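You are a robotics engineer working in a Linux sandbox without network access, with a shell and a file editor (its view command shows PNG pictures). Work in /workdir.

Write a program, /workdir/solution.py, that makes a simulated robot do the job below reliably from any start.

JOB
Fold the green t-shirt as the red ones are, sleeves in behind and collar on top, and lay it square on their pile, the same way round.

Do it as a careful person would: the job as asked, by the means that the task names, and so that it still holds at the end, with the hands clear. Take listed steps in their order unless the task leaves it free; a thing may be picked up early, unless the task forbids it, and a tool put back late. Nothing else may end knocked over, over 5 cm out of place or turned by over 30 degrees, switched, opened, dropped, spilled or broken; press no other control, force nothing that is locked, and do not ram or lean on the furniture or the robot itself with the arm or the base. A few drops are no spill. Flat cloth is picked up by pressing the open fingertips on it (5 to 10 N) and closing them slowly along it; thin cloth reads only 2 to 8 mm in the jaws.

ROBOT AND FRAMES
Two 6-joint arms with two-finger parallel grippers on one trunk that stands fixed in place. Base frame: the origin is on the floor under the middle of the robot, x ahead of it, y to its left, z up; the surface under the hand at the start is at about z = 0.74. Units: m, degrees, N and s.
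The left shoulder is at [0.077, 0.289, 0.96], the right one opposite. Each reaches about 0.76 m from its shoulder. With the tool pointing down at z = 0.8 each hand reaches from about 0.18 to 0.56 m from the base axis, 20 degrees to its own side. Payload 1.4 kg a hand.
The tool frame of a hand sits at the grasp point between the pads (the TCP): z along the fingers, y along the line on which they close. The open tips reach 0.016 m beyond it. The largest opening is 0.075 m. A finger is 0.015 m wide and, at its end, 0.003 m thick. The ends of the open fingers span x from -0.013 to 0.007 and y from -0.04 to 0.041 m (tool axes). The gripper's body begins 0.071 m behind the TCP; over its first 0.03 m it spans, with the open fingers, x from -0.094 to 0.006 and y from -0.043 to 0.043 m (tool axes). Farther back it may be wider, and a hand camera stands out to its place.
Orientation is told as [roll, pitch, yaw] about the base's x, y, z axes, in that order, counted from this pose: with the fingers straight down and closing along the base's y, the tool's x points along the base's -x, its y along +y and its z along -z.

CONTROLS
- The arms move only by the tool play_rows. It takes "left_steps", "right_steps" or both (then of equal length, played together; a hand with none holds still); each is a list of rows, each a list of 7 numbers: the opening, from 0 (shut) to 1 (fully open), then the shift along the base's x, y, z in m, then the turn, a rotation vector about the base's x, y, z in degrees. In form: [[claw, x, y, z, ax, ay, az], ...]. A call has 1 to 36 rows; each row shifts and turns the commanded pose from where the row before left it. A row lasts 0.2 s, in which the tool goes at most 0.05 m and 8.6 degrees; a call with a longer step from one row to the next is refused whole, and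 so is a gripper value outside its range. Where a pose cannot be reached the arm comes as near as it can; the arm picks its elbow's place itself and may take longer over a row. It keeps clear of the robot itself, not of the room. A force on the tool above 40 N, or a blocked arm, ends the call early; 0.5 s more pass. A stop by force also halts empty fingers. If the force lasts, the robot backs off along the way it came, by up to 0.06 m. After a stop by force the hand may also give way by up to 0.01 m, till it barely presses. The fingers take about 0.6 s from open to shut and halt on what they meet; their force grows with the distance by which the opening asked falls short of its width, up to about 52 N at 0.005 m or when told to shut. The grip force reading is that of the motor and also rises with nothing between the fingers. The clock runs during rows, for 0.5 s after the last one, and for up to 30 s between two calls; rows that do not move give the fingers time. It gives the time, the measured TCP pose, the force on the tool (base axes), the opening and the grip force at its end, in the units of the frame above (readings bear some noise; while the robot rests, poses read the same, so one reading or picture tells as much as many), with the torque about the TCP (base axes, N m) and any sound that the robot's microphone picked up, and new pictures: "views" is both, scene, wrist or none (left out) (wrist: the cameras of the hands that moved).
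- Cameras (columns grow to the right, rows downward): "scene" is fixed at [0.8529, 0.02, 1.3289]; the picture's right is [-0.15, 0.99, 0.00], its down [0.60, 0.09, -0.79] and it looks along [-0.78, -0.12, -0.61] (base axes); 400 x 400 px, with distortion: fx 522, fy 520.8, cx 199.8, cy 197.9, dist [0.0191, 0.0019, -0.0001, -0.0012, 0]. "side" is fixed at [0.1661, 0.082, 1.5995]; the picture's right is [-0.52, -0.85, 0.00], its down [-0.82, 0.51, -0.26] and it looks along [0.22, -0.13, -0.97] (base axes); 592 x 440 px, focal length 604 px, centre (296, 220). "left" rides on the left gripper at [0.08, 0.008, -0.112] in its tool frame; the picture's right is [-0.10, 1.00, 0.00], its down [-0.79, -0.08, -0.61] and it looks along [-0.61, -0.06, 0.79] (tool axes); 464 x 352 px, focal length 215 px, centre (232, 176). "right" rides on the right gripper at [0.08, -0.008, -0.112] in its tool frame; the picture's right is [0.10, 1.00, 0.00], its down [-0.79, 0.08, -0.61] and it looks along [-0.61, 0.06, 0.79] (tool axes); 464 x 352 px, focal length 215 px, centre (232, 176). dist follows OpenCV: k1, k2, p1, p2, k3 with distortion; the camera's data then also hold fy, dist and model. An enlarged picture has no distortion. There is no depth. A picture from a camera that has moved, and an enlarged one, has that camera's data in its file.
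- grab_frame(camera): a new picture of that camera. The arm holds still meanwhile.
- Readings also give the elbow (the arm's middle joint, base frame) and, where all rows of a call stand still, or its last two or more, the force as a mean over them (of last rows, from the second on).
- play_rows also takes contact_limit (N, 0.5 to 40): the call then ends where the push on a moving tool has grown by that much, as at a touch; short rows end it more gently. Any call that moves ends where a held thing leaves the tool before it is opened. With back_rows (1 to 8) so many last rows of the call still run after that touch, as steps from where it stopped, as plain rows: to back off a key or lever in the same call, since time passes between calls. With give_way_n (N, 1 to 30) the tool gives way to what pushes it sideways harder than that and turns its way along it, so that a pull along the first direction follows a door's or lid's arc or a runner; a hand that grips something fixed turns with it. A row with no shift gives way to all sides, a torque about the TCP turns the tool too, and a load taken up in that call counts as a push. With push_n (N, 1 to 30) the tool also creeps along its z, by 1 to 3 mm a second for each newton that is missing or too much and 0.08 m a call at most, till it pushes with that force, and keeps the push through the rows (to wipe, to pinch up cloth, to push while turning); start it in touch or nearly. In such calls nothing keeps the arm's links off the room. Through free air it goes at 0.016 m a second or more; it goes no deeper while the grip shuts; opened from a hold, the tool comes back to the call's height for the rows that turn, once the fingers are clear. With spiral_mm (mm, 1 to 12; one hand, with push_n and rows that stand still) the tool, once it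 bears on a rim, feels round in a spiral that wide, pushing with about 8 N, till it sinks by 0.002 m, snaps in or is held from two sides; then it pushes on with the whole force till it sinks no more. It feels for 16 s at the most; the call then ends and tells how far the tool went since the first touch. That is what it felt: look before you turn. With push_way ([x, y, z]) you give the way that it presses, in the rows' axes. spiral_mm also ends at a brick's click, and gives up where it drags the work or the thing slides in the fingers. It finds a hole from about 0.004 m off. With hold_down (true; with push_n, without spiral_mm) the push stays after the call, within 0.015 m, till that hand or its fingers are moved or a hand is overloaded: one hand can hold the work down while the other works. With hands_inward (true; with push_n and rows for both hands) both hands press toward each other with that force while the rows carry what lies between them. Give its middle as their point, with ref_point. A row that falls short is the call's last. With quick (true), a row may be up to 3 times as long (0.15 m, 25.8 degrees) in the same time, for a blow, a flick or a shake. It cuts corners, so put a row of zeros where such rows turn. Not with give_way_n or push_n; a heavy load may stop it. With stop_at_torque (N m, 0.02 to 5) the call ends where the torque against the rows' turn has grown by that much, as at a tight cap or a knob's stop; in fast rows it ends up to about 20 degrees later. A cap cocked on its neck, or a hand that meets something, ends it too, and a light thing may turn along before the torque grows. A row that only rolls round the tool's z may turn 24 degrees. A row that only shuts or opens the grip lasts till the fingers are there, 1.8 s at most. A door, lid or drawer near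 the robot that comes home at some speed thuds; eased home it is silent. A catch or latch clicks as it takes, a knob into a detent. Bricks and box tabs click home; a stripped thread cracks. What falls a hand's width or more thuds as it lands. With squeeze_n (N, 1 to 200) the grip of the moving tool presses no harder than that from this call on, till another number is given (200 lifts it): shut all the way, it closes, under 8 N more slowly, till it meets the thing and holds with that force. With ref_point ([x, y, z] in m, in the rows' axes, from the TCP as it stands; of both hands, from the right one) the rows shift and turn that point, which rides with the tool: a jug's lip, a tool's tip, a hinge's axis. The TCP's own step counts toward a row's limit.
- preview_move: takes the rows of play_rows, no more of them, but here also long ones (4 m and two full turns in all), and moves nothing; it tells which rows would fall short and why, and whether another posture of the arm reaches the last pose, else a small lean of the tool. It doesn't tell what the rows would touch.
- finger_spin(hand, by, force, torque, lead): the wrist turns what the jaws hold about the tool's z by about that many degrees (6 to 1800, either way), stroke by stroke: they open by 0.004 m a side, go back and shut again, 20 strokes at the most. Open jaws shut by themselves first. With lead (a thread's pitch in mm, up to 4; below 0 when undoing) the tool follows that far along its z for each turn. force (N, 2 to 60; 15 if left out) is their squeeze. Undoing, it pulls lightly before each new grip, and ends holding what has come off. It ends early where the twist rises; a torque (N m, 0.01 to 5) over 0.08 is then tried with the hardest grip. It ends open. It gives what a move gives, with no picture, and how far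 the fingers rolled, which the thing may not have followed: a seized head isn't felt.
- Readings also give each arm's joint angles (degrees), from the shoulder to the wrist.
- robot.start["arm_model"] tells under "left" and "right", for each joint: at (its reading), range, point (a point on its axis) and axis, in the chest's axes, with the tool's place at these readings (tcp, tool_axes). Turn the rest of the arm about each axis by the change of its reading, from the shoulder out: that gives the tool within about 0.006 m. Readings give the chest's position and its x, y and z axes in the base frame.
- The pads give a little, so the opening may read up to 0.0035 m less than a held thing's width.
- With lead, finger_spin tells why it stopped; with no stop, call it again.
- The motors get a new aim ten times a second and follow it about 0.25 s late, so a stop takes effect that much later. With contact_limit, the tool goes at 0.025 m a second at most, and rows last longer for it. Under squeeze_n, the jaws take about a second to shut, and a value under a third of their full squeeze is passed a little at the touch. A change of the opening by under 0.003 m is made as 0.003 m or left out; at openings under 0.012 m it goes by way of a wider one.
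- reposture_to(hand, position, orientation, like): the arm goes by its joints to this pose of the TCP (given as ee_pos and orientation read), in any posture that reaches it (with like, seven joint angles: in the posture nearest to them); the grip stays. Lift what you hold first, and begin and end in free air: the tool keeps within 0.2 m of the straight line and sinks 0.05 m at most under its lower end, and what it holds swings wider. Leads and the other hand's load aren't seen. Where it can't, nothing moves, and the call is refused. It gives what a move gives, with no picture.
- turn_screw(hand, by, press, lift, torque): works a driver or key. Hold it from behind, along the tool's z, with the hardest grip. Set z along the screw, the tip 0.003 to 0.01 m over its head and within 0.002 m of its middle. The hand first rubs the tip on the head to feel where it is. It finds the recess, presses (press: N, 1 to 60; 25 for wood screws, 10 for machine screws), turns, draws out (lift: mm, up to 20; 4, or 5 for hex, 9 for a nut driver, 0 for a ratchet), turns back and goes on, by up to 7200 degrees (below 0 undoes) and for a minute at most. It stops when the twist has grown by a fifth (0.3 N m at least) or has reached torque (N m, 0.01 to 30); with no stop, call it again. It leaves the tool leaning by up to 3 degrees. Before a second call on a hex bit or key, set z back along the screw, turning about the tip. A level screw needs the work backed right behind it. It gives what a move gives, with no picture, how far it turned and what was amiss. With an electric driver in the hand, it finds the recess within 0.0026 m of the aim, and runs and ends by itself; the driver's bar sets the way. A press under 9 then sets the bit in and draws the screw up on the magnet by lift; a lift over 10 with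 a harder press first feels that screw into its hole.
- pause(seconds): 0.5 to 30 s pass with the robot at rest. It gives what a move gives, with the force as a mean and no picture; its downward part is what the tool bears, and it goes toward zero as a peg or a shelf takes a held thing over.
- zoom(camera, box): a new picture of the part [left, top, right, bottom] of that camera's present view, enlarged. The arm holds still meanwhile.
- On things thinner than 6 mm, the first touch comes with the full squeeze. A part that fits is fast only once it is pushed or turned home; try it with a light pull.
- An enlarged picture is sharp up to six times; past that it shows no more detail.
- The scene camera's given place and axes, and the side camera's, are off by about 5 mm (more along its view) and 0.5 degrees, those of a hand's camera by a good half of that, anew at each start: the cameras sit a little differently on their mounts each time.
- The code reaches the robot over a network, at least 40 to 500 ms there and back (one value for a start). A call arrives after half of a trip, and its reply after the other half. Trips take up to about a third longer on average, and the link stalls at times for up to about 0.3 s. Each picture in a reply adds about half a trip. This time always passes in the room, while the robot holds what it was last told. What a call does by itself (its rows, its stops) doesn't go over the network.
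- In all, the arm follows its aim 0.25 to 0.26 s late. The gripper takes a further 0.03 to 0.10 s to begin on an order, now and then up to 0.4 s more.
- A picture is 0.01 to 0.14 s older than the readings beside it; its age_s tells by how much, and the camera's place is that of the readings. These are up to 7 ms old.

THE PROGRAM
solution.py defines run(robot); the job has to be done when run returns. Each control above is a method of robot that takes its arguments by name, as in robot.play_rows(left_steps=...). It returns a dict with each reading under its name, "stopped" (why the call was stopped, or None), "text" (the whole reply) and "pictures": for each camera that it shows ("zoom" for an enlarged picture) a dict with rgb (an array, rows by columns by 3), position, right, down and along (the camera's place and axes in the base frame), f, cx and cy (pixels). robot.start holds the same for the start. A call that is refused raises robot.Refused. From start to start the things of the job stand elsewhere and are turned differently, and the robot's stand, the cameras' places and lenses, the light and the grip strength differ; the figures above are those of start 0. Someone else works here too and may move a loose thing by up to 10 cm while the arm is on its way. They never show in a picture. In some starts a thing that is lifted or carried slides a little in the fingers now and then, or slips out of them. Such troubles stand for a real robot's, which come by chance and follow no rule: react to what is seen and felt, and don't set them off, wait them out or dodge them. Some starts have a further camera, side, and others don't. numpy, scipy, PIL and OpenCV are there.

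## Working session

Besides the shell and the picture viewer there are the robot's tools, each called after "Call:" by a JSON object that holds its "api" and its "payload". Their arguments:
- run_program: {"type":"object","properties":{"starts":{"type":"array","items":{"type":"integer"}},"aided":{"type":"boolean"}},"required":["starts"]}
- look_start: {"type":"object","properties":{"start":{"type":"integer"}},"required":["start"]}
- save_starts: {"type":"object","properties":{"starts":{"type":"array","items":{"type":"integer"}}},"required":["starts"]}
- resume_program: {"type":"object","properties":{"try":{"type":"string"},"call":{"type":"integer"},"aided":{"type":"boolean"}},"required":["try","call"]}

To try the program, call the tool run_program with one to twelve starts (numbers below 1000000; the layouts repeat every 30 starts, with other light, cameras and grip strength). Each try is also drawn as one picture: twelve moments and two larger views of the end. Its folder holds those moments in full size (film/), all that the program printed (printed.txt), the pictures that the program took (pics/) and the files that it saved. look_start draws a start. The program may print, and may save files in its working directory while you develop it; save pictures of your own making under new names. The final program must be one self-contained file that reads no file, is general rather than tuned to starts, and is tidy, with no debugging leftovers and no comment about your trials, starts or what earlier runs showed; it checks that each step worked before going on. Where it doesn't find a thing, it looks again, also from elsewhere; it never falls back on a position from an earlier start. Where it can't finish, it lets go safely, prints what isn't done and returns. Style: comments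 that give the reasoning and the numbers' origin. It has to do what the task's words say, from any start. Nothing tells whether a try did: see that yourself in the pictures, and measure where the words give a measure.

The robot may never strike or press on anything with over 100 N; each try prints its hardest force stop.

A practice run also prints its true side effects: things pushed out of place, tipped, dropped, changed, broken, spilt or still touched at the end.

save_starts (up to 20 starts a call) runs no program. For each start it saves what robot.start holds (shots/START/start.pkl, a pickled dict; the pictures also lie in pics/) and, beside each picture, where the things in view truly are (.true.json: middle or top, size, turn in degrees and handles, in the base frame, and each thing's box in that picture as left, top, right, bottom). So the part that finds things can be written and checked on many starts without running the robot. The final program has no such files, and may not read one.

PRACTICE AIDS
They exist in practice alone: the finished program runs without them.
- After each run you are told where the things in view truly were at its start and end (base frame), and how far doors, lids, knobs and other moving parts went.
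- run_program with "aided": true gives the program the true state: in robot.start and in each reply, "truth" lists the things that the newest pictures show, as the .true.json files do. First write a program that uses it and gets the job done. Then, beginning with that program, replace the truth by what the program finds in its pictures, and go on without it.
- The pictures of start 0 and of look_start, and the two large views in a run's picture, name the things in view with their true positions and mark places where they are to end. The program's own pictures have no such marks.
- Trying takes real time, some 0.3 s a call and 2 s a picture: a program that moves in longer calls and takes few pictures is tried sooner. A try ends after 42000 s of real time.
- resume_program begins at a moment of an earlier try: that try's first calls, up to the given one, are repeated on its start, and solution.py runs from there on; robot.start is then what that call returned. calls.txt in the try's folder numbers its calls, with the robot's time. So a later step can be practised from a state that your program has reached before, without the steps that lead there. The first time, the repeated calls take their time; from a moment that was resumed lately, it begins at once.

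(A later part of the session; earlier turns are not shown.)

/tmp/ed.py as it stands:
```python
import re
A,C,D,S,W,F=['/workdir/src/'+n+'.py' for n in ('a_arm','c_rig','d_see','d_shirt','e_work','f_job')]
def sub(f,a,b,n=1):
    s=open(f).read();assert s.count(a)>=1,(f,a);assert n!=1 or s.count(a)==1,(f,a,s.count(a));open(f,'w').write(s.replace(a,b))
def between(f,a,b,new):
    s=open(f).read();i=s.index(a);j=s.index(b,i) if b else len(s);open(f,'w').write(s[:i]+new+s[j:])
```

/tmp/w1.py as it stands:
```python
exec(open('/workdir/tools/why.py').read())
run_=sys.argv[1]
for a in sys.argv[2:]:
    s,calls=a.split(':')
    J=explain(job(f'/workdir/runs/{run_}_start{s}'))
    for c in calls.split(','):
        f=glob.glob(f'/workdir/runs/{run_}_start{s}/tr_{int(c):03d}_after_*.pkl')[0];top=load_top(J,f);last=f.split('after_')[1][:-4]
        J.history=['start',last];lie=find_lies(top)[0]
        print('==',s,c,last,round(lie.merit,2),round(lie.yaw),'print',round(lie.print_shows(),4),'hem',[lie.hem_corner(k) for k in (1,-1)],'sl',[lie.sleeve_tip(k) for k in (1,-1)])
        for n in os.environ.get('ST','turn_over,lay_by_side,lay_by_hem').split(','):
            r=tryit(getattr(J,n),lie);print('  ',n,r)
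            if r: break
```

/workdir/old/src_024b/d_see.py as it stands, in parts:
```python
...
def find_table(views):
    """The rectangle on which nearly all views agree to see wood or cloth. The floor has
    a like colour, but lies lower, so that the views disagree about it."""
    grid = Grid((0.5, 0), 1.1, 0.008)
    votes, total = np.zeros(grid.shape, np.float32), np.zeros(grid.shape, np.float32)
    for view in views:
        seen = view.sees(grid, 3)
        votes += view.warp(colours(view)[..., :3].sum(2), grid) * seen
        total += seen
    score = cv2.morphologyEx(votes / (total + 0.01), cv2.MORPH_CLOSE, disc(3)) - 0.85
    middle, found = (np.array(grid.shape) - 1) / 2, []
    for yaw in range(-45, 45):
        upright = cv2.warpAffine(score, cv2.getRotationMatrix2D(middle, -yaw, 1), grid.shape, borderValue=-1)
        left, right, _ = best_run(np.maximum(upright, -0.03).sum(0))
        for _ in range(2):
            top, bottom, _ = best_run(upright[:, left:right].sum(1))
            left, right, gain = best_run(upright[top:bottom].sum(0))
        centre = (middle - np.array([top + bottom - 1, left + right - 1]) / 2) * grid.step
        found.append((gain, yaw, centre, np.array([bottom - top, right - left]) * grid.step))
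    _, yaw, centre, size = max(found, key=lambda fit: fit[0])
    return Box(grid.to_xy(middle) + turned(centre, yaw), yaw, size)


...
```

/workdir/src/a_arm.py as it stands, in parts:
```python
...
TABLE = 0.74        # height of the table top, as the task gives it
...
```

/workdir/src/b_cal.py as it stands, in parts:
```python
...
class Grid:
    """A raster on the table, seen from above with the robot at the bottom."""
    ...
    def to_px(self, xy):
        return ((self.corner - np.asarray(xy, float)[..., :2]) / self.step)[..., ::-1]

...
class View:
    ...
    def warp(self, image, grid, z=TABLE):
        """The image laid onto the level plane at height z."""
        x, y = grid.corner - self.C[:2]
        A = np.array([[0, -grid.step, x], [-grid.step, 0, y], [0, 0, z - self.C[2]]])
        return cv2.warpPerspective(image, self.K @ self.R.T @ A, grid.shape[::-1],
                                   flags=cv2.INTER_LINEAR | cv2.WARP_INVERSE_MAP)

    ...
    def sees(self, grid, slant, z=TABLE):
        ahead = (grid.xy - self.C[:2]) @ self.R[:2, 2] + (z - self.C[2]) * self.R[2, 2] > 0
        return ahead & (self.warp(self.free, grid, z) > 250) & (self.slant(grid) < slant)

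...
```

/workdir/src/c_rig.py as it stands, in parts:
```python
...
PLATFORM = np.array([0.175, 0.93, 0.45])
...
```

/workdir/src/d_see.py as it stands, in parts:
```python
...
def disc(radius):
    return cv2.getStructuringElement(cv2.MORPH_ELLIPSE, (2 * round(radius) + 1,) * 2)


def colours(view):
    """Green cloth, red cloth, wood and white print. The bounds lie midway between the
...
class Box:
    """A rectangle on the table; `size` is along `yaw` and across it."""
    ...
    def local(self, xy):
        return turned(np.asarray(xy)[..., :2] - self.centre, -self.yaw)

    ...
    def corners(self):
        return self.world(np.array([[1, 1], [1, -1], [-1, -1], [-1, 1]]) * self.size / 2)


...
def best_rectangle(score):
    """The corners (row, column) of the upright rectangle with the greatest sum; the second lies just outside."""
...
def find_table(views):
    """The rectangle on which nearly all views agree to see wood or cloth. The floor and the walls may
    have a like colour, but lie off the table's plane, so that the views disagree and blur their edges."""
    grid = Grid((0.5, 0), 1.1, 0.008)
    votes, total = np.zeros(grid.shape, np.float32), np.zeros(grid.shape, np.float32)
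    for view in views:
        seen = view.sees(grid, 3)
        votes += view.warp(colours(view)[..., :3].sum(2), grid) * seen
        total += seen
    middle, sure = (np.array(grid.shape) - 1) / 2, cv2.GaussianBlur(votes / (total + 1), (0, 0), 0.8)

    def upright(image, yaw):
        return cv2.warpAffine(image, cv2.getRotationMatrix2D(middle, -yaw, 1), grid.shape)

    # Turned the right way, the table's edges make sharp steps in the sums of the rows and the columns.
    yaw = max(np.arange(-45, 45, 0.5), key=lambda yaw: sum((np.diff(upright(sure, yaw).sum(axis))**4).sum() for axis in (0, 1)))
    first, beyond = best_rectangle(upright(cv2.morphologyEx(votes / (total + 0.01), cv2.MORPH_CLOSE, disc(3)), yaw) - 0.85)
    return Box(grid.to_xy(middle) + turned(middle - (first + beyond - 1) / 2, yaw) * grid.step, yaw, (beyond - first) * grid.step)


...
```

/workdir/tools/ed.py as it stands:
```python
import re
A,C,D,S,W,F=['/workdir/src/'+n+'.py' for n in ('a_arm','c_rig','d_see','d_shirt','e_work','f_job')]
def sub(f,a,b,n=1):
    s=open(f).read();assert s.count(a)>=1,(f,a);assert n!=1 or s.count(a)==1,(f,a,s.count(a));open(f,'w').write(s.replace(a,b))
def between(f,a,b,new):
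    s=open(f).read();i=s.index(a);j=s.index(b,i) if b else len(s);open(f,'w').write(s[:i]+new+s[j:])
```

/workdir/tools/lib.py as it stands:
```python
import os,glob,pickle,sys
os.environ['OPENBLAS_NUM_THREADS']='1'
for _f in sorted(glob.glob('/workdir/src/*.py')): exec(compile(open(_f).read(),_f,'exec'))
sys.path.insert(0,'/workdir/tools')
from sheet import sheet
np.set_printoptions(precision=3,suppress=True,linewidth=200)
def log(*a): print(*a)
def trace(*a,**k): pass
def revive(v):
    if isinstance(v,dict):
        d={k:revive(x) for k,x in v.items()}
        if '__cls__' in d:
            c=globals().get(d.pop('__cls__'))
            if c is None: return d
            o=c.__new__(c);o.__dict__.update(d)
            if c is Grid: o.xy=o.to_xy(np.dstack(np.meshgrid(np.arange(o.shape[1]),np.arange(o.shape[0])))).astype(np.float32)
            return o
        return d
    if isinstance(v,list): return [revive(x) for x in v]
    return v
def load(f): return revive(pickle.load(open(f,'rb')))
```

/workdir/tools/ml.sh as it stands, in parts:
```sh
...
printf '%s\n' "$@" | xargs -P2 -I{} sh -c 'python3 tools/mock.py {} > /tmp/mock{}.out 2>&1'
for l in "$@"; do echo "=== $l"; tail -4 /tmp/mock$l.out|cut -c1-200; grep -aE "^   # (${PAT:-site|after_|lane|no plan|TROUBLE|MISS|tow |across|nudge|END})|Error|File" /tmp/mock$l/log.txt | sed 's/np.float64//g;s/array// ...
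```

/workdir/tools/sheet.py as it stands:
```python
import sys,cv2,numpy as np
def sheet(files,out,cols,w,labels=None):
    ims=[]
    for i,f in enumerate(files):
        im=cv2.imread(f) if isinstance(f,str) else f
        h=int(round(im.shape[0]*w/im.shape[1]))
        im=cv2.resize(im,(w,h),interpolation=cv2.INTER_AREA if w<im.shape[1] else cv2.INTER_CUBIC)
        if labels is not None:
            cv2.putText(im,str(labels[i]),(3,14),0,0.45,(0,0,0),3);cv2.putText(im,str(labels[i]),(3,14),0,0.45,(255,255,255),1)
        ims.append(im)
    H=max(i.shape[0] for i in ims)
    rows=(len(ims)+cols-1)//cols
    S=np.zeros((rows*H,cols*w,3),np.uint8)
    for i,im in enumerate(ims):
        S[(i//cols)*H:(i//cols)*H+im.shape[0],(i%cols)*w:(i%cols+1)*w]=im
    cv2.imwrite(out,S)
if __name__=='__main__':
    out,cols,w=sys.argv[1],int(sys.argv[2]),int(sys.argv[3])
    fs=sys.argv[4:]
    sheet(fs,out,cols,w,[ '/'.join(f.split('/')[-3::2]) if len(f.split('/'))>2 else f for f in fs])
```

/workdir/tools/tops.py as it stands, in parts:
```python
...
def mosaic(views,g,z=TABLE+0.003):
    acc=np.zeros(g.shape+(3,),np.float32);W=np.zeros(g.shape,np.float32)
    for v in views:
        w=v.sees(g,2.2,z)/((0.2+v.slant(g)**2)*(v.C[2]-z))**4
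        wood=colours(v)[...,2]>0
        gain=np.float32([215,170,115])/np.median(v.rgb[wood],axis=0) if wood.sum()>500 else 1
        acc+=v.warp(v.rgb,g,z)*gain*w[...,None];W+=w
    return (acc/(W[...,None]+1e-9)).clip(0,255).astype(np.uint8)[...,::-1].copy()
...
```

View /workdir/v/a.png

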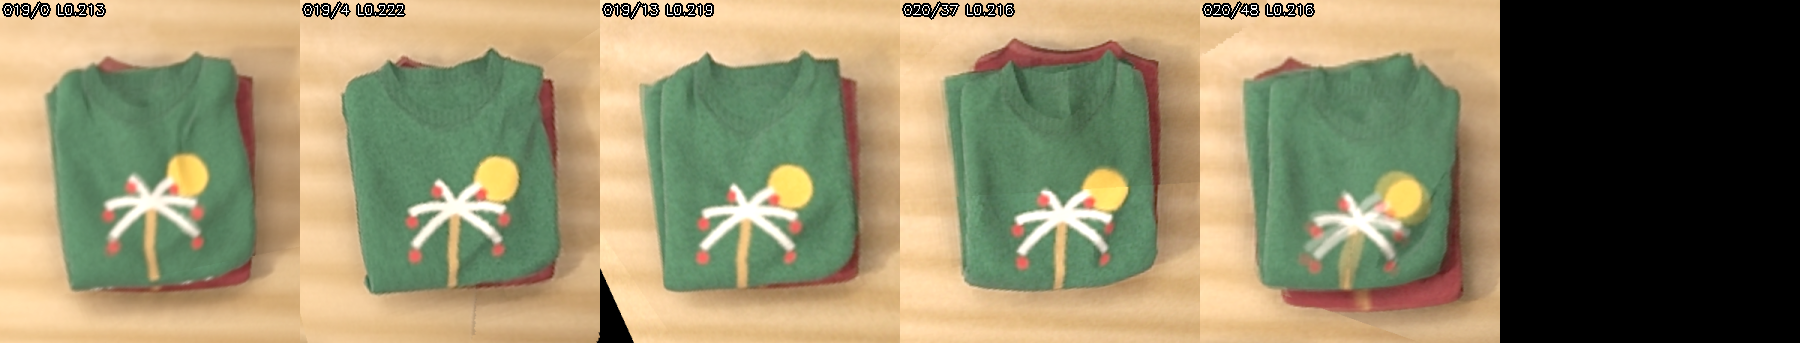

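```bash
cd /workdir; python3 tools/tops.py v/a.png 7 275 'runs/028_start160/tr_*_after_*' 'runs/028_start190/tr_*_after_*'; grep -a "# site" runs/028_start1{60,90}/log.txt; python3 /tmp/w1.py 028 160:136,160,187,216,238,331 190:119,328 2>&1 | sed 's/np.float64//g;s/array//g' | cut -c1-220
```

```text
runs/028_start160/log.txt:   # site spread [ 0.397 -0.25 ] 32.0 0.03
runs/028_start160/log.txt:   # site hem [ 0.437 -0.03 ] -18.0 0.032
runs/028_start160/log.txt:   # site side [ 0.346 -0.33 ] 20.0 0.054
runs/028_start160/log.txt:   # site over [ 0.396 -0.12 ] -46.0 0.03
runs/028_start190/log.txt:   # site spread [ 0.397 -0.25 ] 32.0 0.03
runs/028_start190/log.txt:   # site hem [ 0.437 -0.03 ] -18.0 0.032
runs/028_start190/log.txt:   # site side [ 0.346 -0.33 ] 20.0 0.054
runs/028_start190/log.txt:   # site over [ 0.396 -0.12 ] -46.0 0.03
== 160 136 sleeves 0.74 -143 print 0.0 hem [([ 0.718, -0.187]), ([0.549, 0.041])] sl [([ 0.52 , -0.429]), ([ 0.293, -0.065])]
   turn_over False
   lay_by_side False
   fail left [0.549 0.02 ] depth 0.008 spots 8 .......... right [ 0.697 -0.188] depth 0.209 spots 5 .......... gaps [0.122 0.123 0.12  0.151 0.156 0.195 0.193 0.196 0.175 0.148 0.143 0.131] [22. 37. 28. 42.]
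   fail left [0.549 0.02 ] depth 0.008 spots 8 .......... right [ 0.697 -0.188] depth 0.209 spots 5 .......... gaps [0.122 0.123 0.12  0.152 0.156 0.195 0.193 0.193 0.179 0.15  0.144 0.135] [22. 37. 28. 42.]
   lay_by_hem False
== 160 160 spread 0.75 66 print 0.0014 hem [None, ([ 0.505, -0.475])] sl [([ 0.354, -0.031]), ([ 0.695, -0.228])]
   turn_over False
   fail left [ 0.504 -0.454] depth 0.314 spots 0 right [ 0.674 -0.228] depth 0.254 spots 6 .......... 
   fail left [ 0.504 -0.454] depth 0.314 spots 0 right [ 0.674 -0.228] depth 0.254 spots 6 .......... 
   fail left [ 0.504 -0.454] depth 0.314 spots 0 right [ 0.636 -0.173] depth 0.207 spots 3 .......... 
   fail left [ 0.504 -0.454] depth 0.314 spots 0 right [ 0.636 -0.173] depth 0.207 spots 3 .......... 
   lay_by_side False
   lay_by_hem False
== 160 187 spread 0.72 -146 print 0.0 hem [([ 0.712, -0.21 ]), ([0.543, 0.036])] sl [([ 0.504, -0.447]), ([ 0.306, -0.05 ])]
   turn_over False
   lay_by_side False
   fail left [0.538 0.016] depth 0.004 spots 10 .......... right [ 0.691 -0.207] depth 0.227 spots 6 .......... gaps [0.135 0.136 0.133 0.164 0.156 0.195 0.193 0.196 0.174 0.146 0.143 0.131] [19. 34. 25. 40.]
   fail left [0.538 0.016] depth 0.004 spots 10 .......... right [ 0.691 -0.207] depth 0.227 spots 6 .......... gaps [0.135 0.136 0.133 0.164 0.156 0.195 0.193 0.193 0.177 0.148 0.142 0.135] [19. 34. 25. 40.]
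   lay_by_hem False
== 160 216 spread 0.62 -12 print 0.0008 hem [([ 0.295, -0.05 ]), None] sl [([ 0.565, -0.016]), ([ 0.547, -0.468])]
   turn_over False
   fail left [ 0.312 -0.064] depth -0.099 spots 16 .......... right [ 0.557 -0.036] depth 0.053 spots 11 .......... gaps [-0.026 -0.021 -0.021  0.055  0.159  0.197  0.197  0.195  0.18   0.178  0.17   0.165] [48. 22.  0. 
   fail left [ 0.312 -0.064] depth -0.099 spots 16 .......... right [ 0.557 -0.036] depth 0.053 spots 11 .......... gaps [-0.026 -0.021 -0.021  0.055  0.161  0.196  0.197  0.194  0.183  0.178  0.171  0.165] [48. 22.  0. 
   fail left [ 0.312 -0.064] depth -0.099 spots 16 .......... right [ 0.587 -0.099] depth 0.119 spots 4 .......... gaps [0.038 0.043 0.007 0.078 0.211 0.25  0.248 0.242 0.237 0.208 0.189 0.163] [51. 63.  0. 23.]
   fail left [ 0.312 -0.064] depth -0.099 spots 16 .......... right [ 0.587 -0.099] depth 0.119 spots 4 .......... gaps [0.038 0.043 0.007 0.08  0.213 0.252 0.255 0.241 0.237 0.215 0.2   0.18 ] [51. 63.  0. 23.]
   lay_by_side False
   lay_by_hem False
== 160 238 sleeves 0.75 -150 print 0.0 hem [([ 0.7  , -0.226]), ([0.549, 0.038])] sl [([ 0.519, -0.445]), ([ 0.299, -0.054])]
   turn_over False
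   lay_by_side False
   fail left [0.544 0.018] depth 0.006 spots 10 .......... right [ 0.679 -0.222] depth 0.246 spots 7 .......... gaps [0.143 0.144 0.149 0.167 0.157 0.195 0.193 0.196 0.174 0.146 0.143 0.131] [15. 30. 25. 35.]
   fail left [0.544 0.018] depth 0.006 spots 10 .......... right [ 0.679 -0.222] depth 0.246 spots 7 .......... gaps [0.143 0.144 0.149 0.167 0.156 0.195 0.193 0.193 0.178 0.149 0.143 0.135] [15. 30. 25. 35.]
   lay_by_hem False
== 160 331 sleeves 0.77 -148 print 0.0 hem [([ 0.706, -0.221]), ([0.556, 0.035])] sl [([ 0.514, -0.459]), ([ 0.302, -0.066])]
   turn_over False
   lay_by_side False
   fail left [0.549 0.016] depth 0.011 spots 10 .......... right [ 0.686 -0.219] depth 0.239 spots 7 .......... gaps [0.138 0.139 0.144 0.167 0.156 0.195 0.193 0.196 0.174 0.146 0.143 0.131] [15. 30. 27. 37.]
   fail left [0.549 0.016] depth 0.011 spots 10 .......... right [ 0.686 -0.219] depth 0.239 spots 7 .......... gaps [0.138 0.139 0.144 0.166 0.156 0.195 0.193 0.193 0.177 0.148 0.143 0.135] [15. 30. 27. 37.]
   lay_by_hem False
== 190 119 spread 0.74 7 print 0.0063 hem [([ 0.258, -0.09 ]), None] sl [([0.505, 0.02 ]), ([ 0.556, -0.403])]
   turn_over False
   fail left [ 0.277 -0.098] depth -0.098 spots 15 .......... right [ 0.501 -0.   ] depth -0.011 spots 12 .......... gaps [-0.08  -0.044 -0.079  0.021  0.119  0.169  0.166  0.163  0.153  0.152  0.137  0.113] [-160.   34.
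   fail left [ 0.277 -0.098] depth -0.098 spots 15 .......... right [ 0.501 -0.   ] depth -0.011 spots 12 .......... gaps [-0.08  -0.044 -0.079  0.019  0.119  0.168  0.164  0.165  0.152  0.154  0.139  0.127] [-160.   34.
   fail left [ 0.277 -0.098] depth -0.098 spots 15 .......... right [ 0.547 -0.052] depth 0.058 spots 5 .......... gaps [-0.053 -0.039 -0.031  0.023  0.134  0.183  0.183  0.176  0.162  0.164  0.149  0.138] [ 38. -10.   0
   fail left [ 0.277 -0.098] depth -0.098 spots 15 .......... right [ 0.547 -0.052] depth 0.058 spots 5 .......... gaps [-0.053 -0.039 -0.031  0.024  0.134  0.183  0.186  0.176  0.163  0.167  0.15   0.142] [ 38. -10.   0
   lay_by_side False
   lay_by_hem False
== 190 328 hem 0.56 141 print 0.0 hem [([ 0.716, -0.261]), None] sl [([ 0.391, -0.169]), ([0.598, 0.148])]
   turn_over False
   fail left [ 0.706 -0.242] depth 0.241 spots 0 right [ 0.407 -0.156] depth 0.034 spots 17 .......... 
   fail left [ 0.706 -0.242] depth 0.241 spots 0 right [ 0.407 -0.156] depth 0.034 spots 17 .......... 
   fail left [ 0.706 -0.242] depth 0.241 spots 0 right [ 0.408 -0.089] depth -0.013 spots 9 .......... 
   fail left [ 0.706 -0.242] depth 0.241 spots 0 right [ 0.408 -0.089] depth -0.013 spots 9 .......... 
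   lay_by_side False
   lay_by_hem False
```

View /workdir/v/a.png

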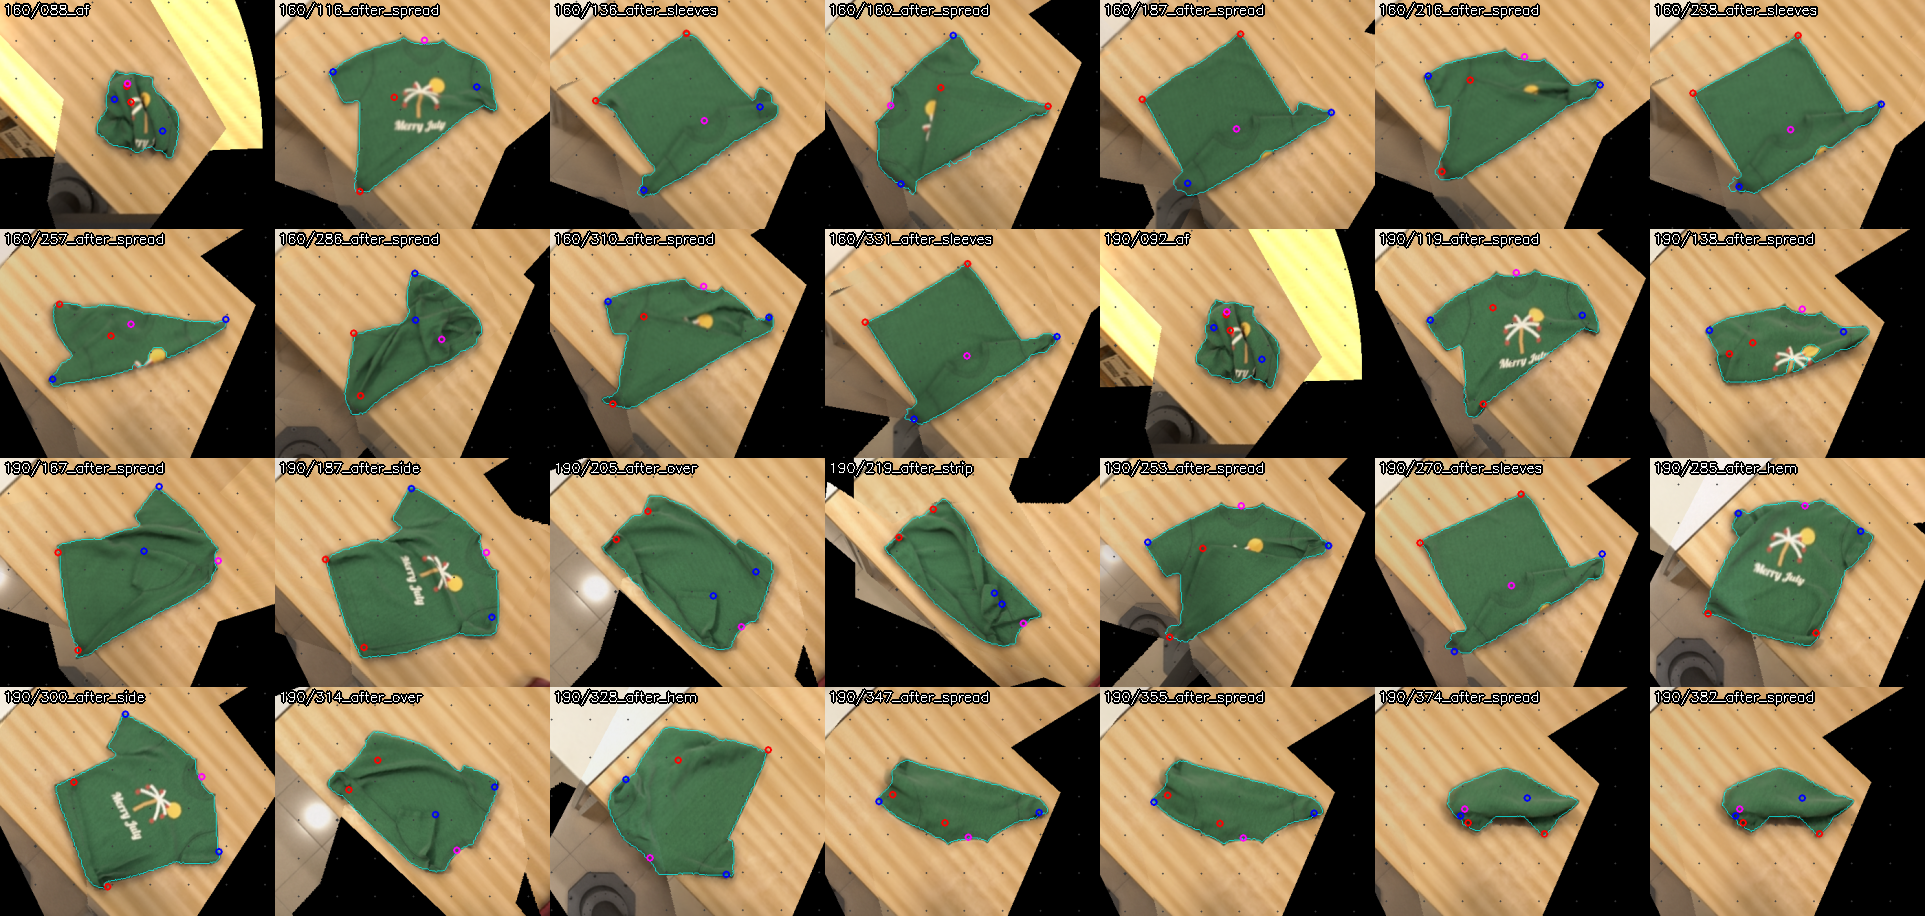

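```bash
cd /workdir; cat tools/lib.py | head -40; cat > /tmp/p3.py <<'EOF'
exec(open('/workdir/tools/tops.py').read().split("if __name__")[0])
ims=[];names=[]
for r,s in (('028',160),('028',190),('027',70),('028',136),('027',55),('027',152)):
    d=load(glob.glob(f'/workdir/runs/{r}_start{s}/tr_*_room.pkl')[0]);views=d['views'];g=Grid((0.5,0),1.1,0.004)
    im=mosaic(views,g,TABLE)
    votes,total=np.zeros(g.shape,np.float32),np.zeros(g.shape,np.float32)
    for v in views:
        seen=v.sees(g,3);votes+=v.warp(colours(v)[...,:3].sum(2),g)*seen;total+=seen
    m=np.dstack([(votes/(total+.01)*255).astype(np.uint8)]*3);m[total==0]=(90,0,0)
    t=find_table(views);print(s,t.centre,t.yaw,t.size)
    for i in (im,m): cv2.polylines(i,[np.round(g.to_px(t.corners())).astype(np.int32)],True,(0,0,255),1)
    ims.append(np.vstack([im[30:500],m[30:500]]));names.append(str(s))
sheet(ims,'/workdir/v/a.png',6,320,names)
EOF
python3 /tmp/p3.py
```

```text
import os,glob,pickle,sys
os.environ['OPENBLAS_NUM_THREADS']='1'
for _f in sorted(glob.glob('/workdir/src/*.py')): exec(compile(open(_f).read(),_f,'exec'))
sys.path.insert(0,'/workdir/tools')
from sheet import sheet
np.set_printoptions(precision=3,suppress=True,linewidth=200)
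def log(*a): print(*a)
def trace(*a,**k): pass
def revive(v):
        d={k:revive(x) for k,x in v.items()}
        if '__cls__' in d:
            c=globals().get(d.pop('__cls__'))
            if c is None: return d
            o=c.__new__(c);o.__dict__.update(d)
            if c is Grid: o.xy=o.to_xy(np.dstack(np.meshgrid(np.arange(o.shape[1]),np.arange(o.shape[0])))).astype(np.float32)
            return o
        return d
    if isinstance(v,list): return [revive(x) for x in v]
    return v
def load(f): return revive(pickle.load(open(f,'rb')))
160 [ 0.545 -0.477] 44.5 [1.04 0.72]
190 [ 0.551 -0.477] 44.5 [1.032 0.728]
70 [ 0.508 -0.485] 44.5 [1.12 0.76]
136 [0.664 0.253] 44.0 [0.792 0.992]
55 [0.707 0.209] 44.5 [0.792 1.072]
152 [ 0.688 -0.376] 0.0 [0.792 1.12 ]
```

View /workdir/v/a.png

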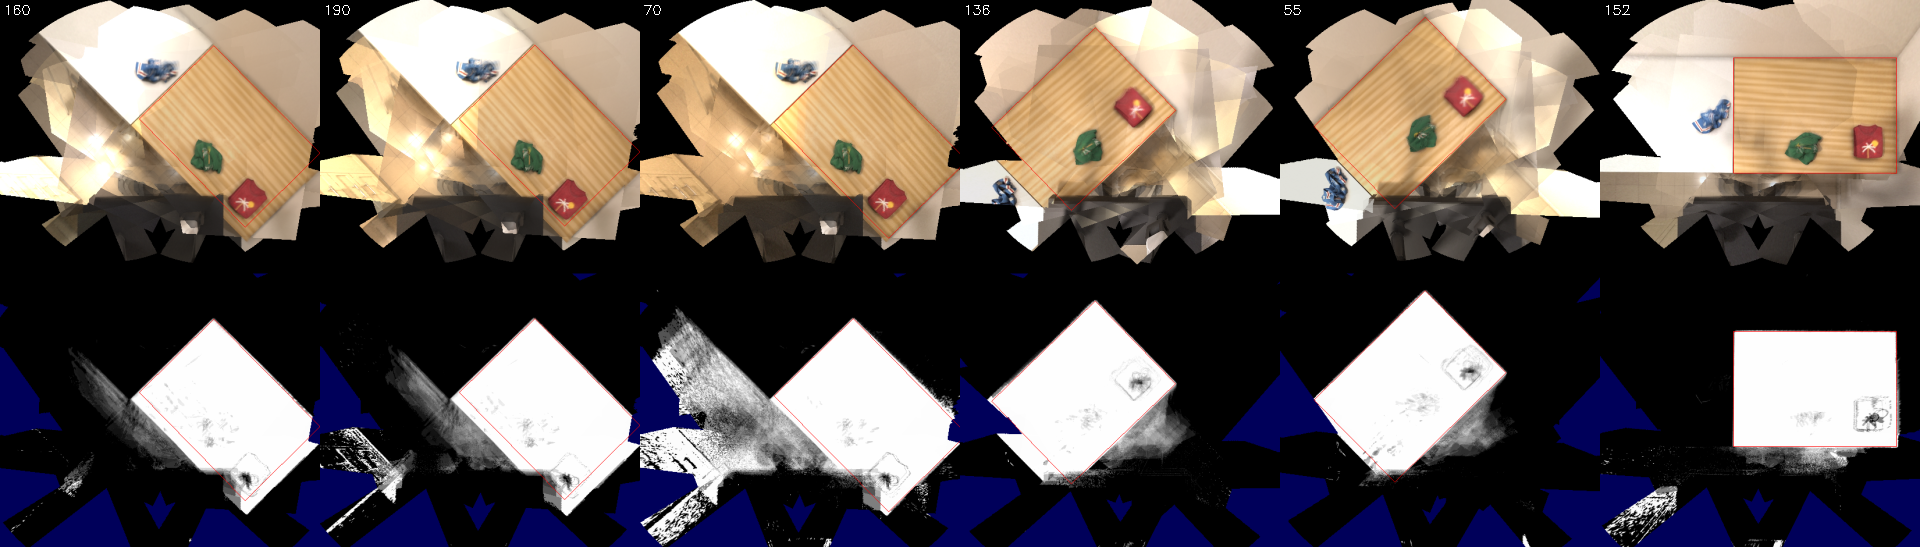

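```bash
cd /workdir; cat > /tmp/e29.py <<'EOF'
exec(open('/workdir/tools/ed.py').read())
sub(S,'''    first, beyond = best_rectangle(upright(cv2.morphologyEx(votes / (total + 0.01), cv2.MORPH_CLOSE, disc(3)), yaw) - 0.85)
''','''    score = cv2.morphologyEx(votes / (total + 0.01), cv2.MORPH_CLOSE, disc(3))
    # A corner of the table may lie under the robot's platform, so that what this hides hardly counts against it.
    hidden = (grid.xy[..., 0] < PLATFORM[0] + 0.04) & (np.abs(grid.xy[..., 1]) < PLATFORM[2] + 0.1)
    first, beyond = best_rectangle(upright(np.where(hidden, score.clip(0.84), score), yaw) - 0.85)
''')
EOF
python3 /tmp/e29.py; cat > /tmp/p4.py <<'EOF'
exec(open('/workdir/tools/lib.py').read())
import multiprocessing as mp
def f(p):
    d=load(p);t=find_table(d['views']);pile=d.get('pile');old=d.get('table')
    s=int(p.split('start')[1].split('/')[0])
    k=round((pile.yaw-t.yaw)/90);b=Box(t.centre,t.yaw+90*k,t.size[::-1] if k%2 else t.size)
    return f'{s%30:2d} {s:3d} yaw {b.yaw:5.1f} size {b.size} pile from front/right {b.local(pile.centre)+b.size/2} old size {np.sort(old.size)}'
cv2.setNumThreads(1)
with mp.Pool(2) as P:
    for l in sorted(P.map(f,sorted(glob.glob('/workdir/runs/02[678]_start*/tr_*_room.pkl')))): print(l)
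EOF
python3 /tmp/p4.py
```

```text
 0  60 yaw   0.0 size [0.792 1.112] pile from front/right [0.214 0.206] old size [0.792 1.112]
 0 150 yaw   0.0 size [0.808 1.12 ] pile from front/right [0.218 0.206] old size [0.808 1.12 ]
 1 151 yaw   0.0 size [0.8  1.12] pile from front/right [0.214 0.206] old size [0.8  1.12]
 2 122 yaw   0.0 size [0.8  1.12] pile from front/right [0.21  0.212] old size [0.8  1.12]
 2 152 yaw   0.0 size [0.792 1.12 ] pile from front/right [0.208 0.212] old size [0.792 1.12 ]
 3 123 yaw   0.0 size [0.792 1.12 ] pile from front/right [0.206 0.214] old size [0.792 1.12 ]
 3 153 yaw   0.0 size [0.8  1.12] pile from front/right [0.217 0.206] old size [0.8  1.12]
 4 124 yaw   0.0 size [0.792 1.12 ] pile from front/right [0.208 0.212] old size [0.792 1.12 ]
 5 125 yaw   0.0 size [0.792 1.12 ] pile from front/right [0.21  0.212] old size [0.792 1.12 ]
 5 155 yaw   0.0 size [0.8   1.112] pile from front/right [0.212 0.208] old size [0.8   1.112]
 8 128 yaw   0.0 size [0.8  1.12] pile from front/right [0.215 0.211] old size [0.8  1.12]
 9 129 yaw   0.0 size [0.8  1.12] pile from front/right [0.214 0.21 ] old size [0.8  1.12]
 9 159 yaw   0.0 size [0.792 1.112] pile from front/right [0.209 0.204] old size [0.792 1.112]
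10  40 yaw -45.0 size [0.768 1.12 ] pile from front/right [0.175 0.218] old size [0.768 1.12 ]
10  70 yaw -45.5 size [0.76 1.12] pile from front/right [0.18  0.214] old size [0.76 1.12]
10 130 yaw -45.0 size [0.688 1.088] pile from front/right [0.151 0.182] old size [0.688 1.088]
10 160 yaw -45.5 size [0.72 1.04] pile from front/right [0.142 0.142] old size [0.72 1.04]
10 190 yaw -45.5 size [0.728 1.032] pile from front/right [0.141 0.13 ] old size [0.728 1.032]
12 132 yaw   0.0 size [0.8   1.112] pile from front/right [0.21 0.21] old size [0.8   1.112]
12 162 yaw   0.0 size [0.8  1.12] pile from front/right [0.212 0.212] old size [0.8  1.12]
15 135 yaw   0.0 size [0.8  1.12] pile from front/right [0.216 0.21 ] old size [0.8  1.12]
16  46 yaw  44.5 size [0.8   0.976] pile from front/right [0.207 0.209] old size [0.8   0.976]
16  76 yaw  44.0 size [0.8   0.984] pile from front/right [0.207 0.21 ] old size [0.8   0.984]
16 106 yaw  44.5 size [0.792 0.968] pile from front/right [0.207 0.209] old size [0.792 0.968]
16 136 yaw  44.0 size [0.792 0.992] pile from front/right [0.201 0.209] old size [0.792 0.992]
16 166 yaw  44.5 size [0.792 0.984] pile from front/right [0.202 0.211] old size [0.792 0.984]
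17 137 yaw   0.0 size [0.792 1.104] pile from front/right [0.21  0.206] old size [0.792 1.104]
18 138 yaw   0.0 size [0.8  1.12] pile from front/right [0.216 0.209] old size [0.8  1.12]
21 141 yaw   0.0 size [0.8  1.12] pile from front/right [0.214 0.206] old size [0.8  1.12]
24 144 yaw   0.0 size [0.792 1.12 ] pile from front/right [0.215 0.21 ] old size [0.792 1.12 ]
25  55 yaw  44.5 size [0.792 1.072] pile from front/right [0.202 0.212] old size [0.792 1.072]
25  85 yaw  44.5 size [0.792 1.072] pile from front/right [0.202 0.21 ] old size [0.792 1.072]
26 146 yaw   0.5 size [0.784 1.112] pile from front/right [0.205 0.211] old size [0.784 1.112]
27 147 yaw  -1.0 size [0.784 1.104] pile from front/right [0.211 0.207] old size [0.784 1.104]
28 148 yaw   0.0 size [0.808 1.12 ] pile from front/right [0.218 0.214] old size [0.808 1.12 ]
29 149 yaw   0.0 size [0.8  1.12] pile from front/right [0.212 0.212] old size [0.8  1.12]Traceback (most recent call last):
  File "/tmp/e29.py", line 2, in <module>
    sub(S,'''    first, beyond = best_rectangle(upright(cv2.morphologyEx(votes / (total + 0.01), cv2.MORPH_CLOSE, disc(3)), yaw) - 0.85)
    ~~~^^^^^^^^^^^^^^^^^^^^^^^^^^^^^^^^^^^^^^^^^^^^^^^^^^^^^^^^^^^^^^^^^^^^^^^^^^^^^^^^^^^^^^^^^^^^^^^^^^^^^^^^^^^^^^^^^^^^^^^^^^^^^^^^^
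    ''','''    score = cv2.morphologyEx(votes / (total + 0.01), cv2.MORPH_CLOSE, disc(3))
    ^^^^^^^^^^^^^^^^^^^^^^^^^^^^^^^^^^^^^^^^^^^^^^^^^^^^^^^^^^^^^^^^^^^^^^^^^^^^^^^^^^^^^
    ...<2 lines>...
        first, beyond = best_rectangle(upright(np.where(hidden, score.clip(0.84), score), yaw) - 0.85)
        ^^^^^^^^^^^^^^^^^^^^^^^^^^^^^^^^^^^^^^^^^^^^^^^^^^^^^^^^^^^^^^^^^^^^^^^^^^^^^^^^^^^^^^^^^^^^^^
    ''')
    ^^^^
  File "<string>", line 4, in sub
AssertionError: ('/workdir/src/d_shirt.py', '    first, beyond = best_rectangle(upright(cv2.morphologyEx(votes / (total + 0.01), cv2.MORPH_CLOSE, disc(3)), yaw) - 0.85)\n')
```

```bash
cd /workdir; sed -i 's/^sub(S,/sub(D,/' /tmp/e29.py; python3 /tmp/e29.py && python3 /tmp/p4.py | cut -c1-100
```

```text
 0  60 yaw   0.0 size [0.792 1.112] pile from front/right [0.214 0.206] old size [0.792 1.112]
 0 150 yaw   0.0 size [0.88 1.12] pile from front/right [0.29  0.206] old size [0.808 1.12 ]
 1 151 yaw   0.0 size [0.8  1.12] pile from front/right [0.214 0.206] old size [0.8  1.12]
 2 122 yaw   0.0 size [0.8  1.12] pile from front/right [0.21  0.212] old size [0.8  1.12]
 2 152 yaw   0.0 size [0.792 1.12 ] pile from front/right [0.208 0.212] old size [0.792 1.12 ]
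 3 123 yaw   0.0 size [0.8  1.12] pile from front/right [0.214 0.214] old size [0.792 1.12 ]
 3 153 yaw   0.0 size [0.8  1.12] pile from front/right [0.217 0.206] old size [0.8  1.12]
 4 124 yaw   0.0 size [0.792 1.12 ] pile from front/right [0.208 0.212] old size [0.792 1.12 ]
 5 125 yaw   0.0 size [0.8  1.12] pile from front/right [0.218 0.212] old size [0.792 1.12 ]
 5 155 yaw   0.0 size [0.8   1.112] pile from front/right [0.212 0.208] old size [0.8   1.112]
 8 128 yaw   0.0 size [0.8  1.12] pile from front/right [0.215 0.211] old size [0.8  1.12]
 9 129 yaw   0.0 size [0.8  1.12] pile from front/right [0.214 0.21 ] old size [0.8  1.12]
 9 159 yaw   0.0 size [0.8   1.112] pile from front/right [0.217 0.204] old size [0.792 1.112]
10  40 yaw -45.0 size [0.8  1.12] pile from front/right [0.207 0.218] old size [0.768 1.12 ]
10  70 yaw -45.5 size [0.792 1.12 ] pile from front/right [0.212 0.214] old size [0.76 1.12]
10 130 yaw -45.0 size [0.744 1.088] pile from front/right [0.207 0.182] old size [0.688 1.088]
10 160 yaw -45.5 size [0.776 1.112] pile from front/right [0.206 0.214] old size [0.72 1.04]
10 190 yaw -45.5 size [0.8   1.032] pile from front/right [0.213 0.13 ] old size [0.728 1.032]
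12 132 yaw   0.0 size [0.8   1.112] pile from front/right [0.21 0.21] old size [0.8   1.112]
12 162 yaw   0.0 size [0.8  1.12] pile from front/right [0.212 0.212] old size [0.8  1.12]
15 135 yaw   0.0 size [0.808 1.12 ] pile from front/right [0.224 0.21 ] old size [0.8  1.12]
16  46 yaw  44.5 size [0.8   0.984] pile from front/right [0.207 0.209] old size [0.8   0.976]
16  76 yaw  44.0 size [0.8   0.984] pile from front/right [0.207 0.21 ] old size [0.8   0.984]
16 106 yaw  44.5 size [0.792 0.976] pile from front/right [0.207 0.209] old size [0.792 0.968]
16 136 yaw  44.0 size [0.8   0.992] pile from front/right [0.209 0.209] old size [0.792 0.992]
16 166 yaw  44.5 size [0.8   0.976] pile from front/right [0.21  0.203] old size [0.792 0.984]
17 137 yaw   0.0 size [0.792 1.104] pile from front/right [0.21  0.206] old size [0.792 1.104]
18 138 yaw   0.0 size [0.8  1.12] pile from front/right [0.216 0.209] old size [0.8  1.12]
21 141 yaw   0.0 size [0.808 1.12 ] pile from front/right [0.222 0.206] old size [0.8  1.12]
24 144 yaw   0.0 size [0.792 1.12 ] pile from front/right [0.215 0.21 ] old size [0.792 1.12 ]
25  55 yaw  44.5 size [0.8  1.08] pile from front/right [0.21  0.212] old size [0.792 1.072]
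25  85 yaw  44.5 size [0.8  1.08] pile from front/right [0.21 0.21] old size [0.792 1.072]
26 146 yaw   0.5 size [0.792 1.112] pile from front/right [0.213 0.211] old size [0.784 1.112]
27 147 yaw  -1.0 size [0.784 1.104] pile from front/right [0.211 0.207] old size [0.784 1.104]
28 148 yaw   0.0 size [0.808 1.12 ] pile from front/right [0.218 0.214] old size [0.808 1.12 ]
29 149 yaw   0.0 size [0.816 1.12 ] pile from front/right [0.228 0.212] old size [0.8  1.12]
```

```bash
cd /workdir; cat > /tmp/e29.py <<'EOF'
exec(open('/workdir/tools/ed.py').read())
sub(D,'''    # A corner of the table may lie under the robot's platform, so that what this hides hardly counts against it.
    hidden = (grid.xy[..., 0] < PLATFORM[0] + 0.04) & (np.abs(grid.xy[..., 1]) < PLATFORM[2] + 0.1)
''','''    # A corner of the table may lie under the robot's platform or out of sight, so that this counts less against it.
    hidden = (grid.xy[..., 0] < PLATFORM[0] + 0.04) & (np.abs(grid.xy[..., 1]) < PLATFORM[2] + 0.1) | (total == 0)
''')
sub(D,"score.clip(0.84)","score.clip(0.72)")
EOF
python3 /tmp/e29.py && python3 /tmp/p4.py | cut -c1-100 | awk '{print}' | grep -v "size \[0.\(8 \|79\|78\|80\).* 1.1[012].*\] pile from front/right \[0.2[01]"
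```

```text
 0 150 yaw   0.0 size [0.816 1.12 ] pile from front/right [0.226 0.206] old size [0.808 1.12 ]
10 130 yaw -45.0 size [0.76  1.088] pile from front/right [0.207 0.182] old size [0.688 1.088]
16 106 yaw  44.5 size [0.792 1.008] pile from front/right [0.207 0.209] old size [0.792 0.968]
```

```bash
cd /workdir; python3 tools/tops.py v/a.png 7 275 'runs/028_start136/tr_1[4-9]*_after_*' 'runs/028_start136/tr_2[0-6]*_after_*' 'runs/028_start166/tr_1[4-9]*_after_*' 'runs/028_start166/tr_3[6-9]*_after_*' 'runs/028_start166/tr_4*_after_*' 'runs/028_start151/tr_2[4-9]*_after_*'; grep -aE "# (site|near fold|hem corner|tow|across|folded|pinched|no plan)" runs/028_start136/log.txt | sed 's/np.float64//g;s/array//g' | cut -c1-200 | head -50
```

```text
   # site spread [0.318 0.28 ] -2.0 0.007
   # site hem [0.313 0.34 ] -14.0 0.001
   # site side [0.27 0.22] 0.0 0.017
   # site over [0.329 0.24 ] 8.0 0.0
   # pinched {'left': (([0.581, 0.177, 0.741]), ([0.58 , 0.174]), -33, 18.0, 0.0035)}
   # pinched {'left': (([0.506, 0.37 , 0.742]), ([0.508, 0.371]), -95, 0.0, 0.0037), 'right': (([0.418, 0.035, 0.743]), ([0.418, 0.035]), 81, 3.0, 0.0046)}
   # pinched {'left': (([0.565, 0.407, 0.741]), ([0.57 , 0.408]), 88, 9.0, 0.0037), 'right': (([0.561, 0.134, 0.747]), ([0.565, 0.13 ]), 43, 42.0, 0.004)}
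   # pinched {'left': (([0.283, 0.203, 0.743]), ([0.281, 0.2  ]), -18, 0.0, 0.0051), 'right': (([0.562, 0.097, 0.747]), ([0.565, 0.096]), 63, 41.0, 0.0031)}
   # pinched {'left': (([0.542, 0.378, 0.74 ]), ([0.544, 0.383]), -8, 4.0, 0.0037), 'right': (([0.477, 0.019, 0.743]), ([0.479, 0.019]), 84, 12.0, 0.0026)}
   # near fold -0.079 -0.093 rough 0.001
   # no plan {'left': ([0.493, 0.452]), 'right': ([0.644, 0.178])}
   # no plan {'left': ([0.493, 0.452]), 'right': ([0.643, 0.171])}
   # pinched {'left': (([0.643, 0.176, 0.743]), ([0.65 , 0.176]), -52, 34.0, 0.0042)}
   # folded {'left': (([0.422, 0.128, 0.762]), ([0.415, 0.129, 0.765]), 0.004)}
   # near fold -0.099 -0.079 rough 0.0019
   # hem corner [-0.006  0.219]
   # pinched {'left': (([0.485, 0.446, 0.74 ]), ([0.49 , 0.449]), -79, 0.0, 0.0044)}
   # folded {'left': (([0.447, 0.445, 0.758]), ([0.444, 0.447, 0.755]), 0.004)}
   # near fold -0.088 -0.087 rough 0.0014
   # hem corner [-0.007  0.175]
   # no plan {'left': ([0.371, 0.035]), 'right': ([0.525, 0.069])}
   # no plan {'left': ([0.371, 0.035]), 'right': ([0.525, 0.069])}
   # pinched {'left': (([0.522, 0.067, 0.744]), ([0.529, 0.069]), -80, 30.0, 0.0024), 'right': (([0.377, 0.038, 0.748]), ([0.371, 0.035]), 115, 30.0, 0.0026)}
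   # folded {'left': (([0.468, 0.338, 0.786]), ([0.469, 0.342, 0.785]), 0.0024), 'right': (([0.317, 0.317, 0.79 ]), ([0.313, 0.319, 0.785]), 0.0024)}
   # tow [79, 72, 66, 59, 52, 45] 45 23 0.75
   # tow [79, 72, 66, 59, 52, 45] 52 26 0.75
   # tow [79, 72, 66, 59, 52, 45] 59 29 0.75
   # tow [79, 72, 66, 59, 52, 45] 66 39 0.75
   # tow [79, 72, 66, 59, 52, 45] 72 41 0.75
   # tow [79, 72, 66, 59, 52, 45] 79 44 0.75
   # no plan [0.487 0.256]
   # across [ 0.033 -0.17 ] -21
   # pinched {'left': (([0.487, 0.259, 0.746]), ([0.487, 0.256]), 11, 0.0, 0.0081)}
   # tow [106, 98, 91, 84, 78, 66] 66 45 0.75
   # pinched {'right': (([0.513, 0.095, 0.75 ]), ([0.516, 0.087]), -1, 34.0, 0.0077)}
   # pinched {'right': (([ 0.706, -0.213,  0.788]), ([ 0.71, -0.22]), -4, 42.0, 0.0073)}
   # pinched {'right': (([ 0.554, -0.131,  0.749]), ([ 0.582, -0.124]), 2, 19.0, 0.0)}
   # pinched {'right': (([ 0.56 , -0.134,  0.746]), ([ 0.588, -0.123]), 50, 21.0, 0.0)}
   # pinched {'right': (([ 0.564, -0.128,  0.749]), ([ 0.591, -0.124]), -38, 29.0, 0.0)}
   # pinched {'right': (([ 0.566, -0.134,  0.749]), ([ 0.592, -0.12 ]), 84, 35.0, 0.0)}
   # pinched {'right': (([ 0.557, -0.117,  0.746]), ([ 0.589, -0.107]), 5, 22.0, 0.0)}
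   # pinched {'right': (([ 0.563, -0.13 ,  0.749]), ([ 0.591, -0.119]), 51, 22.0, 0.0)}
   # pinched {'right': (([ 0.657, -0.213,  0.743]), ([ 0.691, -0.204]), 36, 41.0, 0.0)}
   # pinched {'right': (([ 0.662, -0.208,  0.745]), ([ 0.695, -0.206]), 0, 39.0, 0.0018)}
   # pinched {'left': (([0.405, 0.198, 0.742]), ([0.4  , 0.201]), 37, 0.0, 0.0031)}
   # no plan {'left': ([0.588, 0.154]), 'right': ([0.35 , 0.172])}
   # no plan {'left': ([0.35 , 0.172]), 'right': ([0.588, 0.154])}
   # pinched {'left': (([0.62 , 0.309, 0.743]), ([0.623, 0.308]), 14, 23.0, 0.0029)}
   # pinched {'left': (([0.496, 0.35 , 0.741]), ([0.493, 0.351]), -85, 0.0, 0.0024), 'right': (([0.418, 0.022, 0.745]), ([0.423, 0.021]), 78, 0.0, 0.0033)}
   # pinched {'left': (([0.575, 0.174, 0.741]), ([0.58 , 0.172]), 21, 14.0, 0.0042), 'right': (([0.343, 0.076, 0.745]), ([0.348, 0.077]), -54, 0.0, 0.0037)}
```

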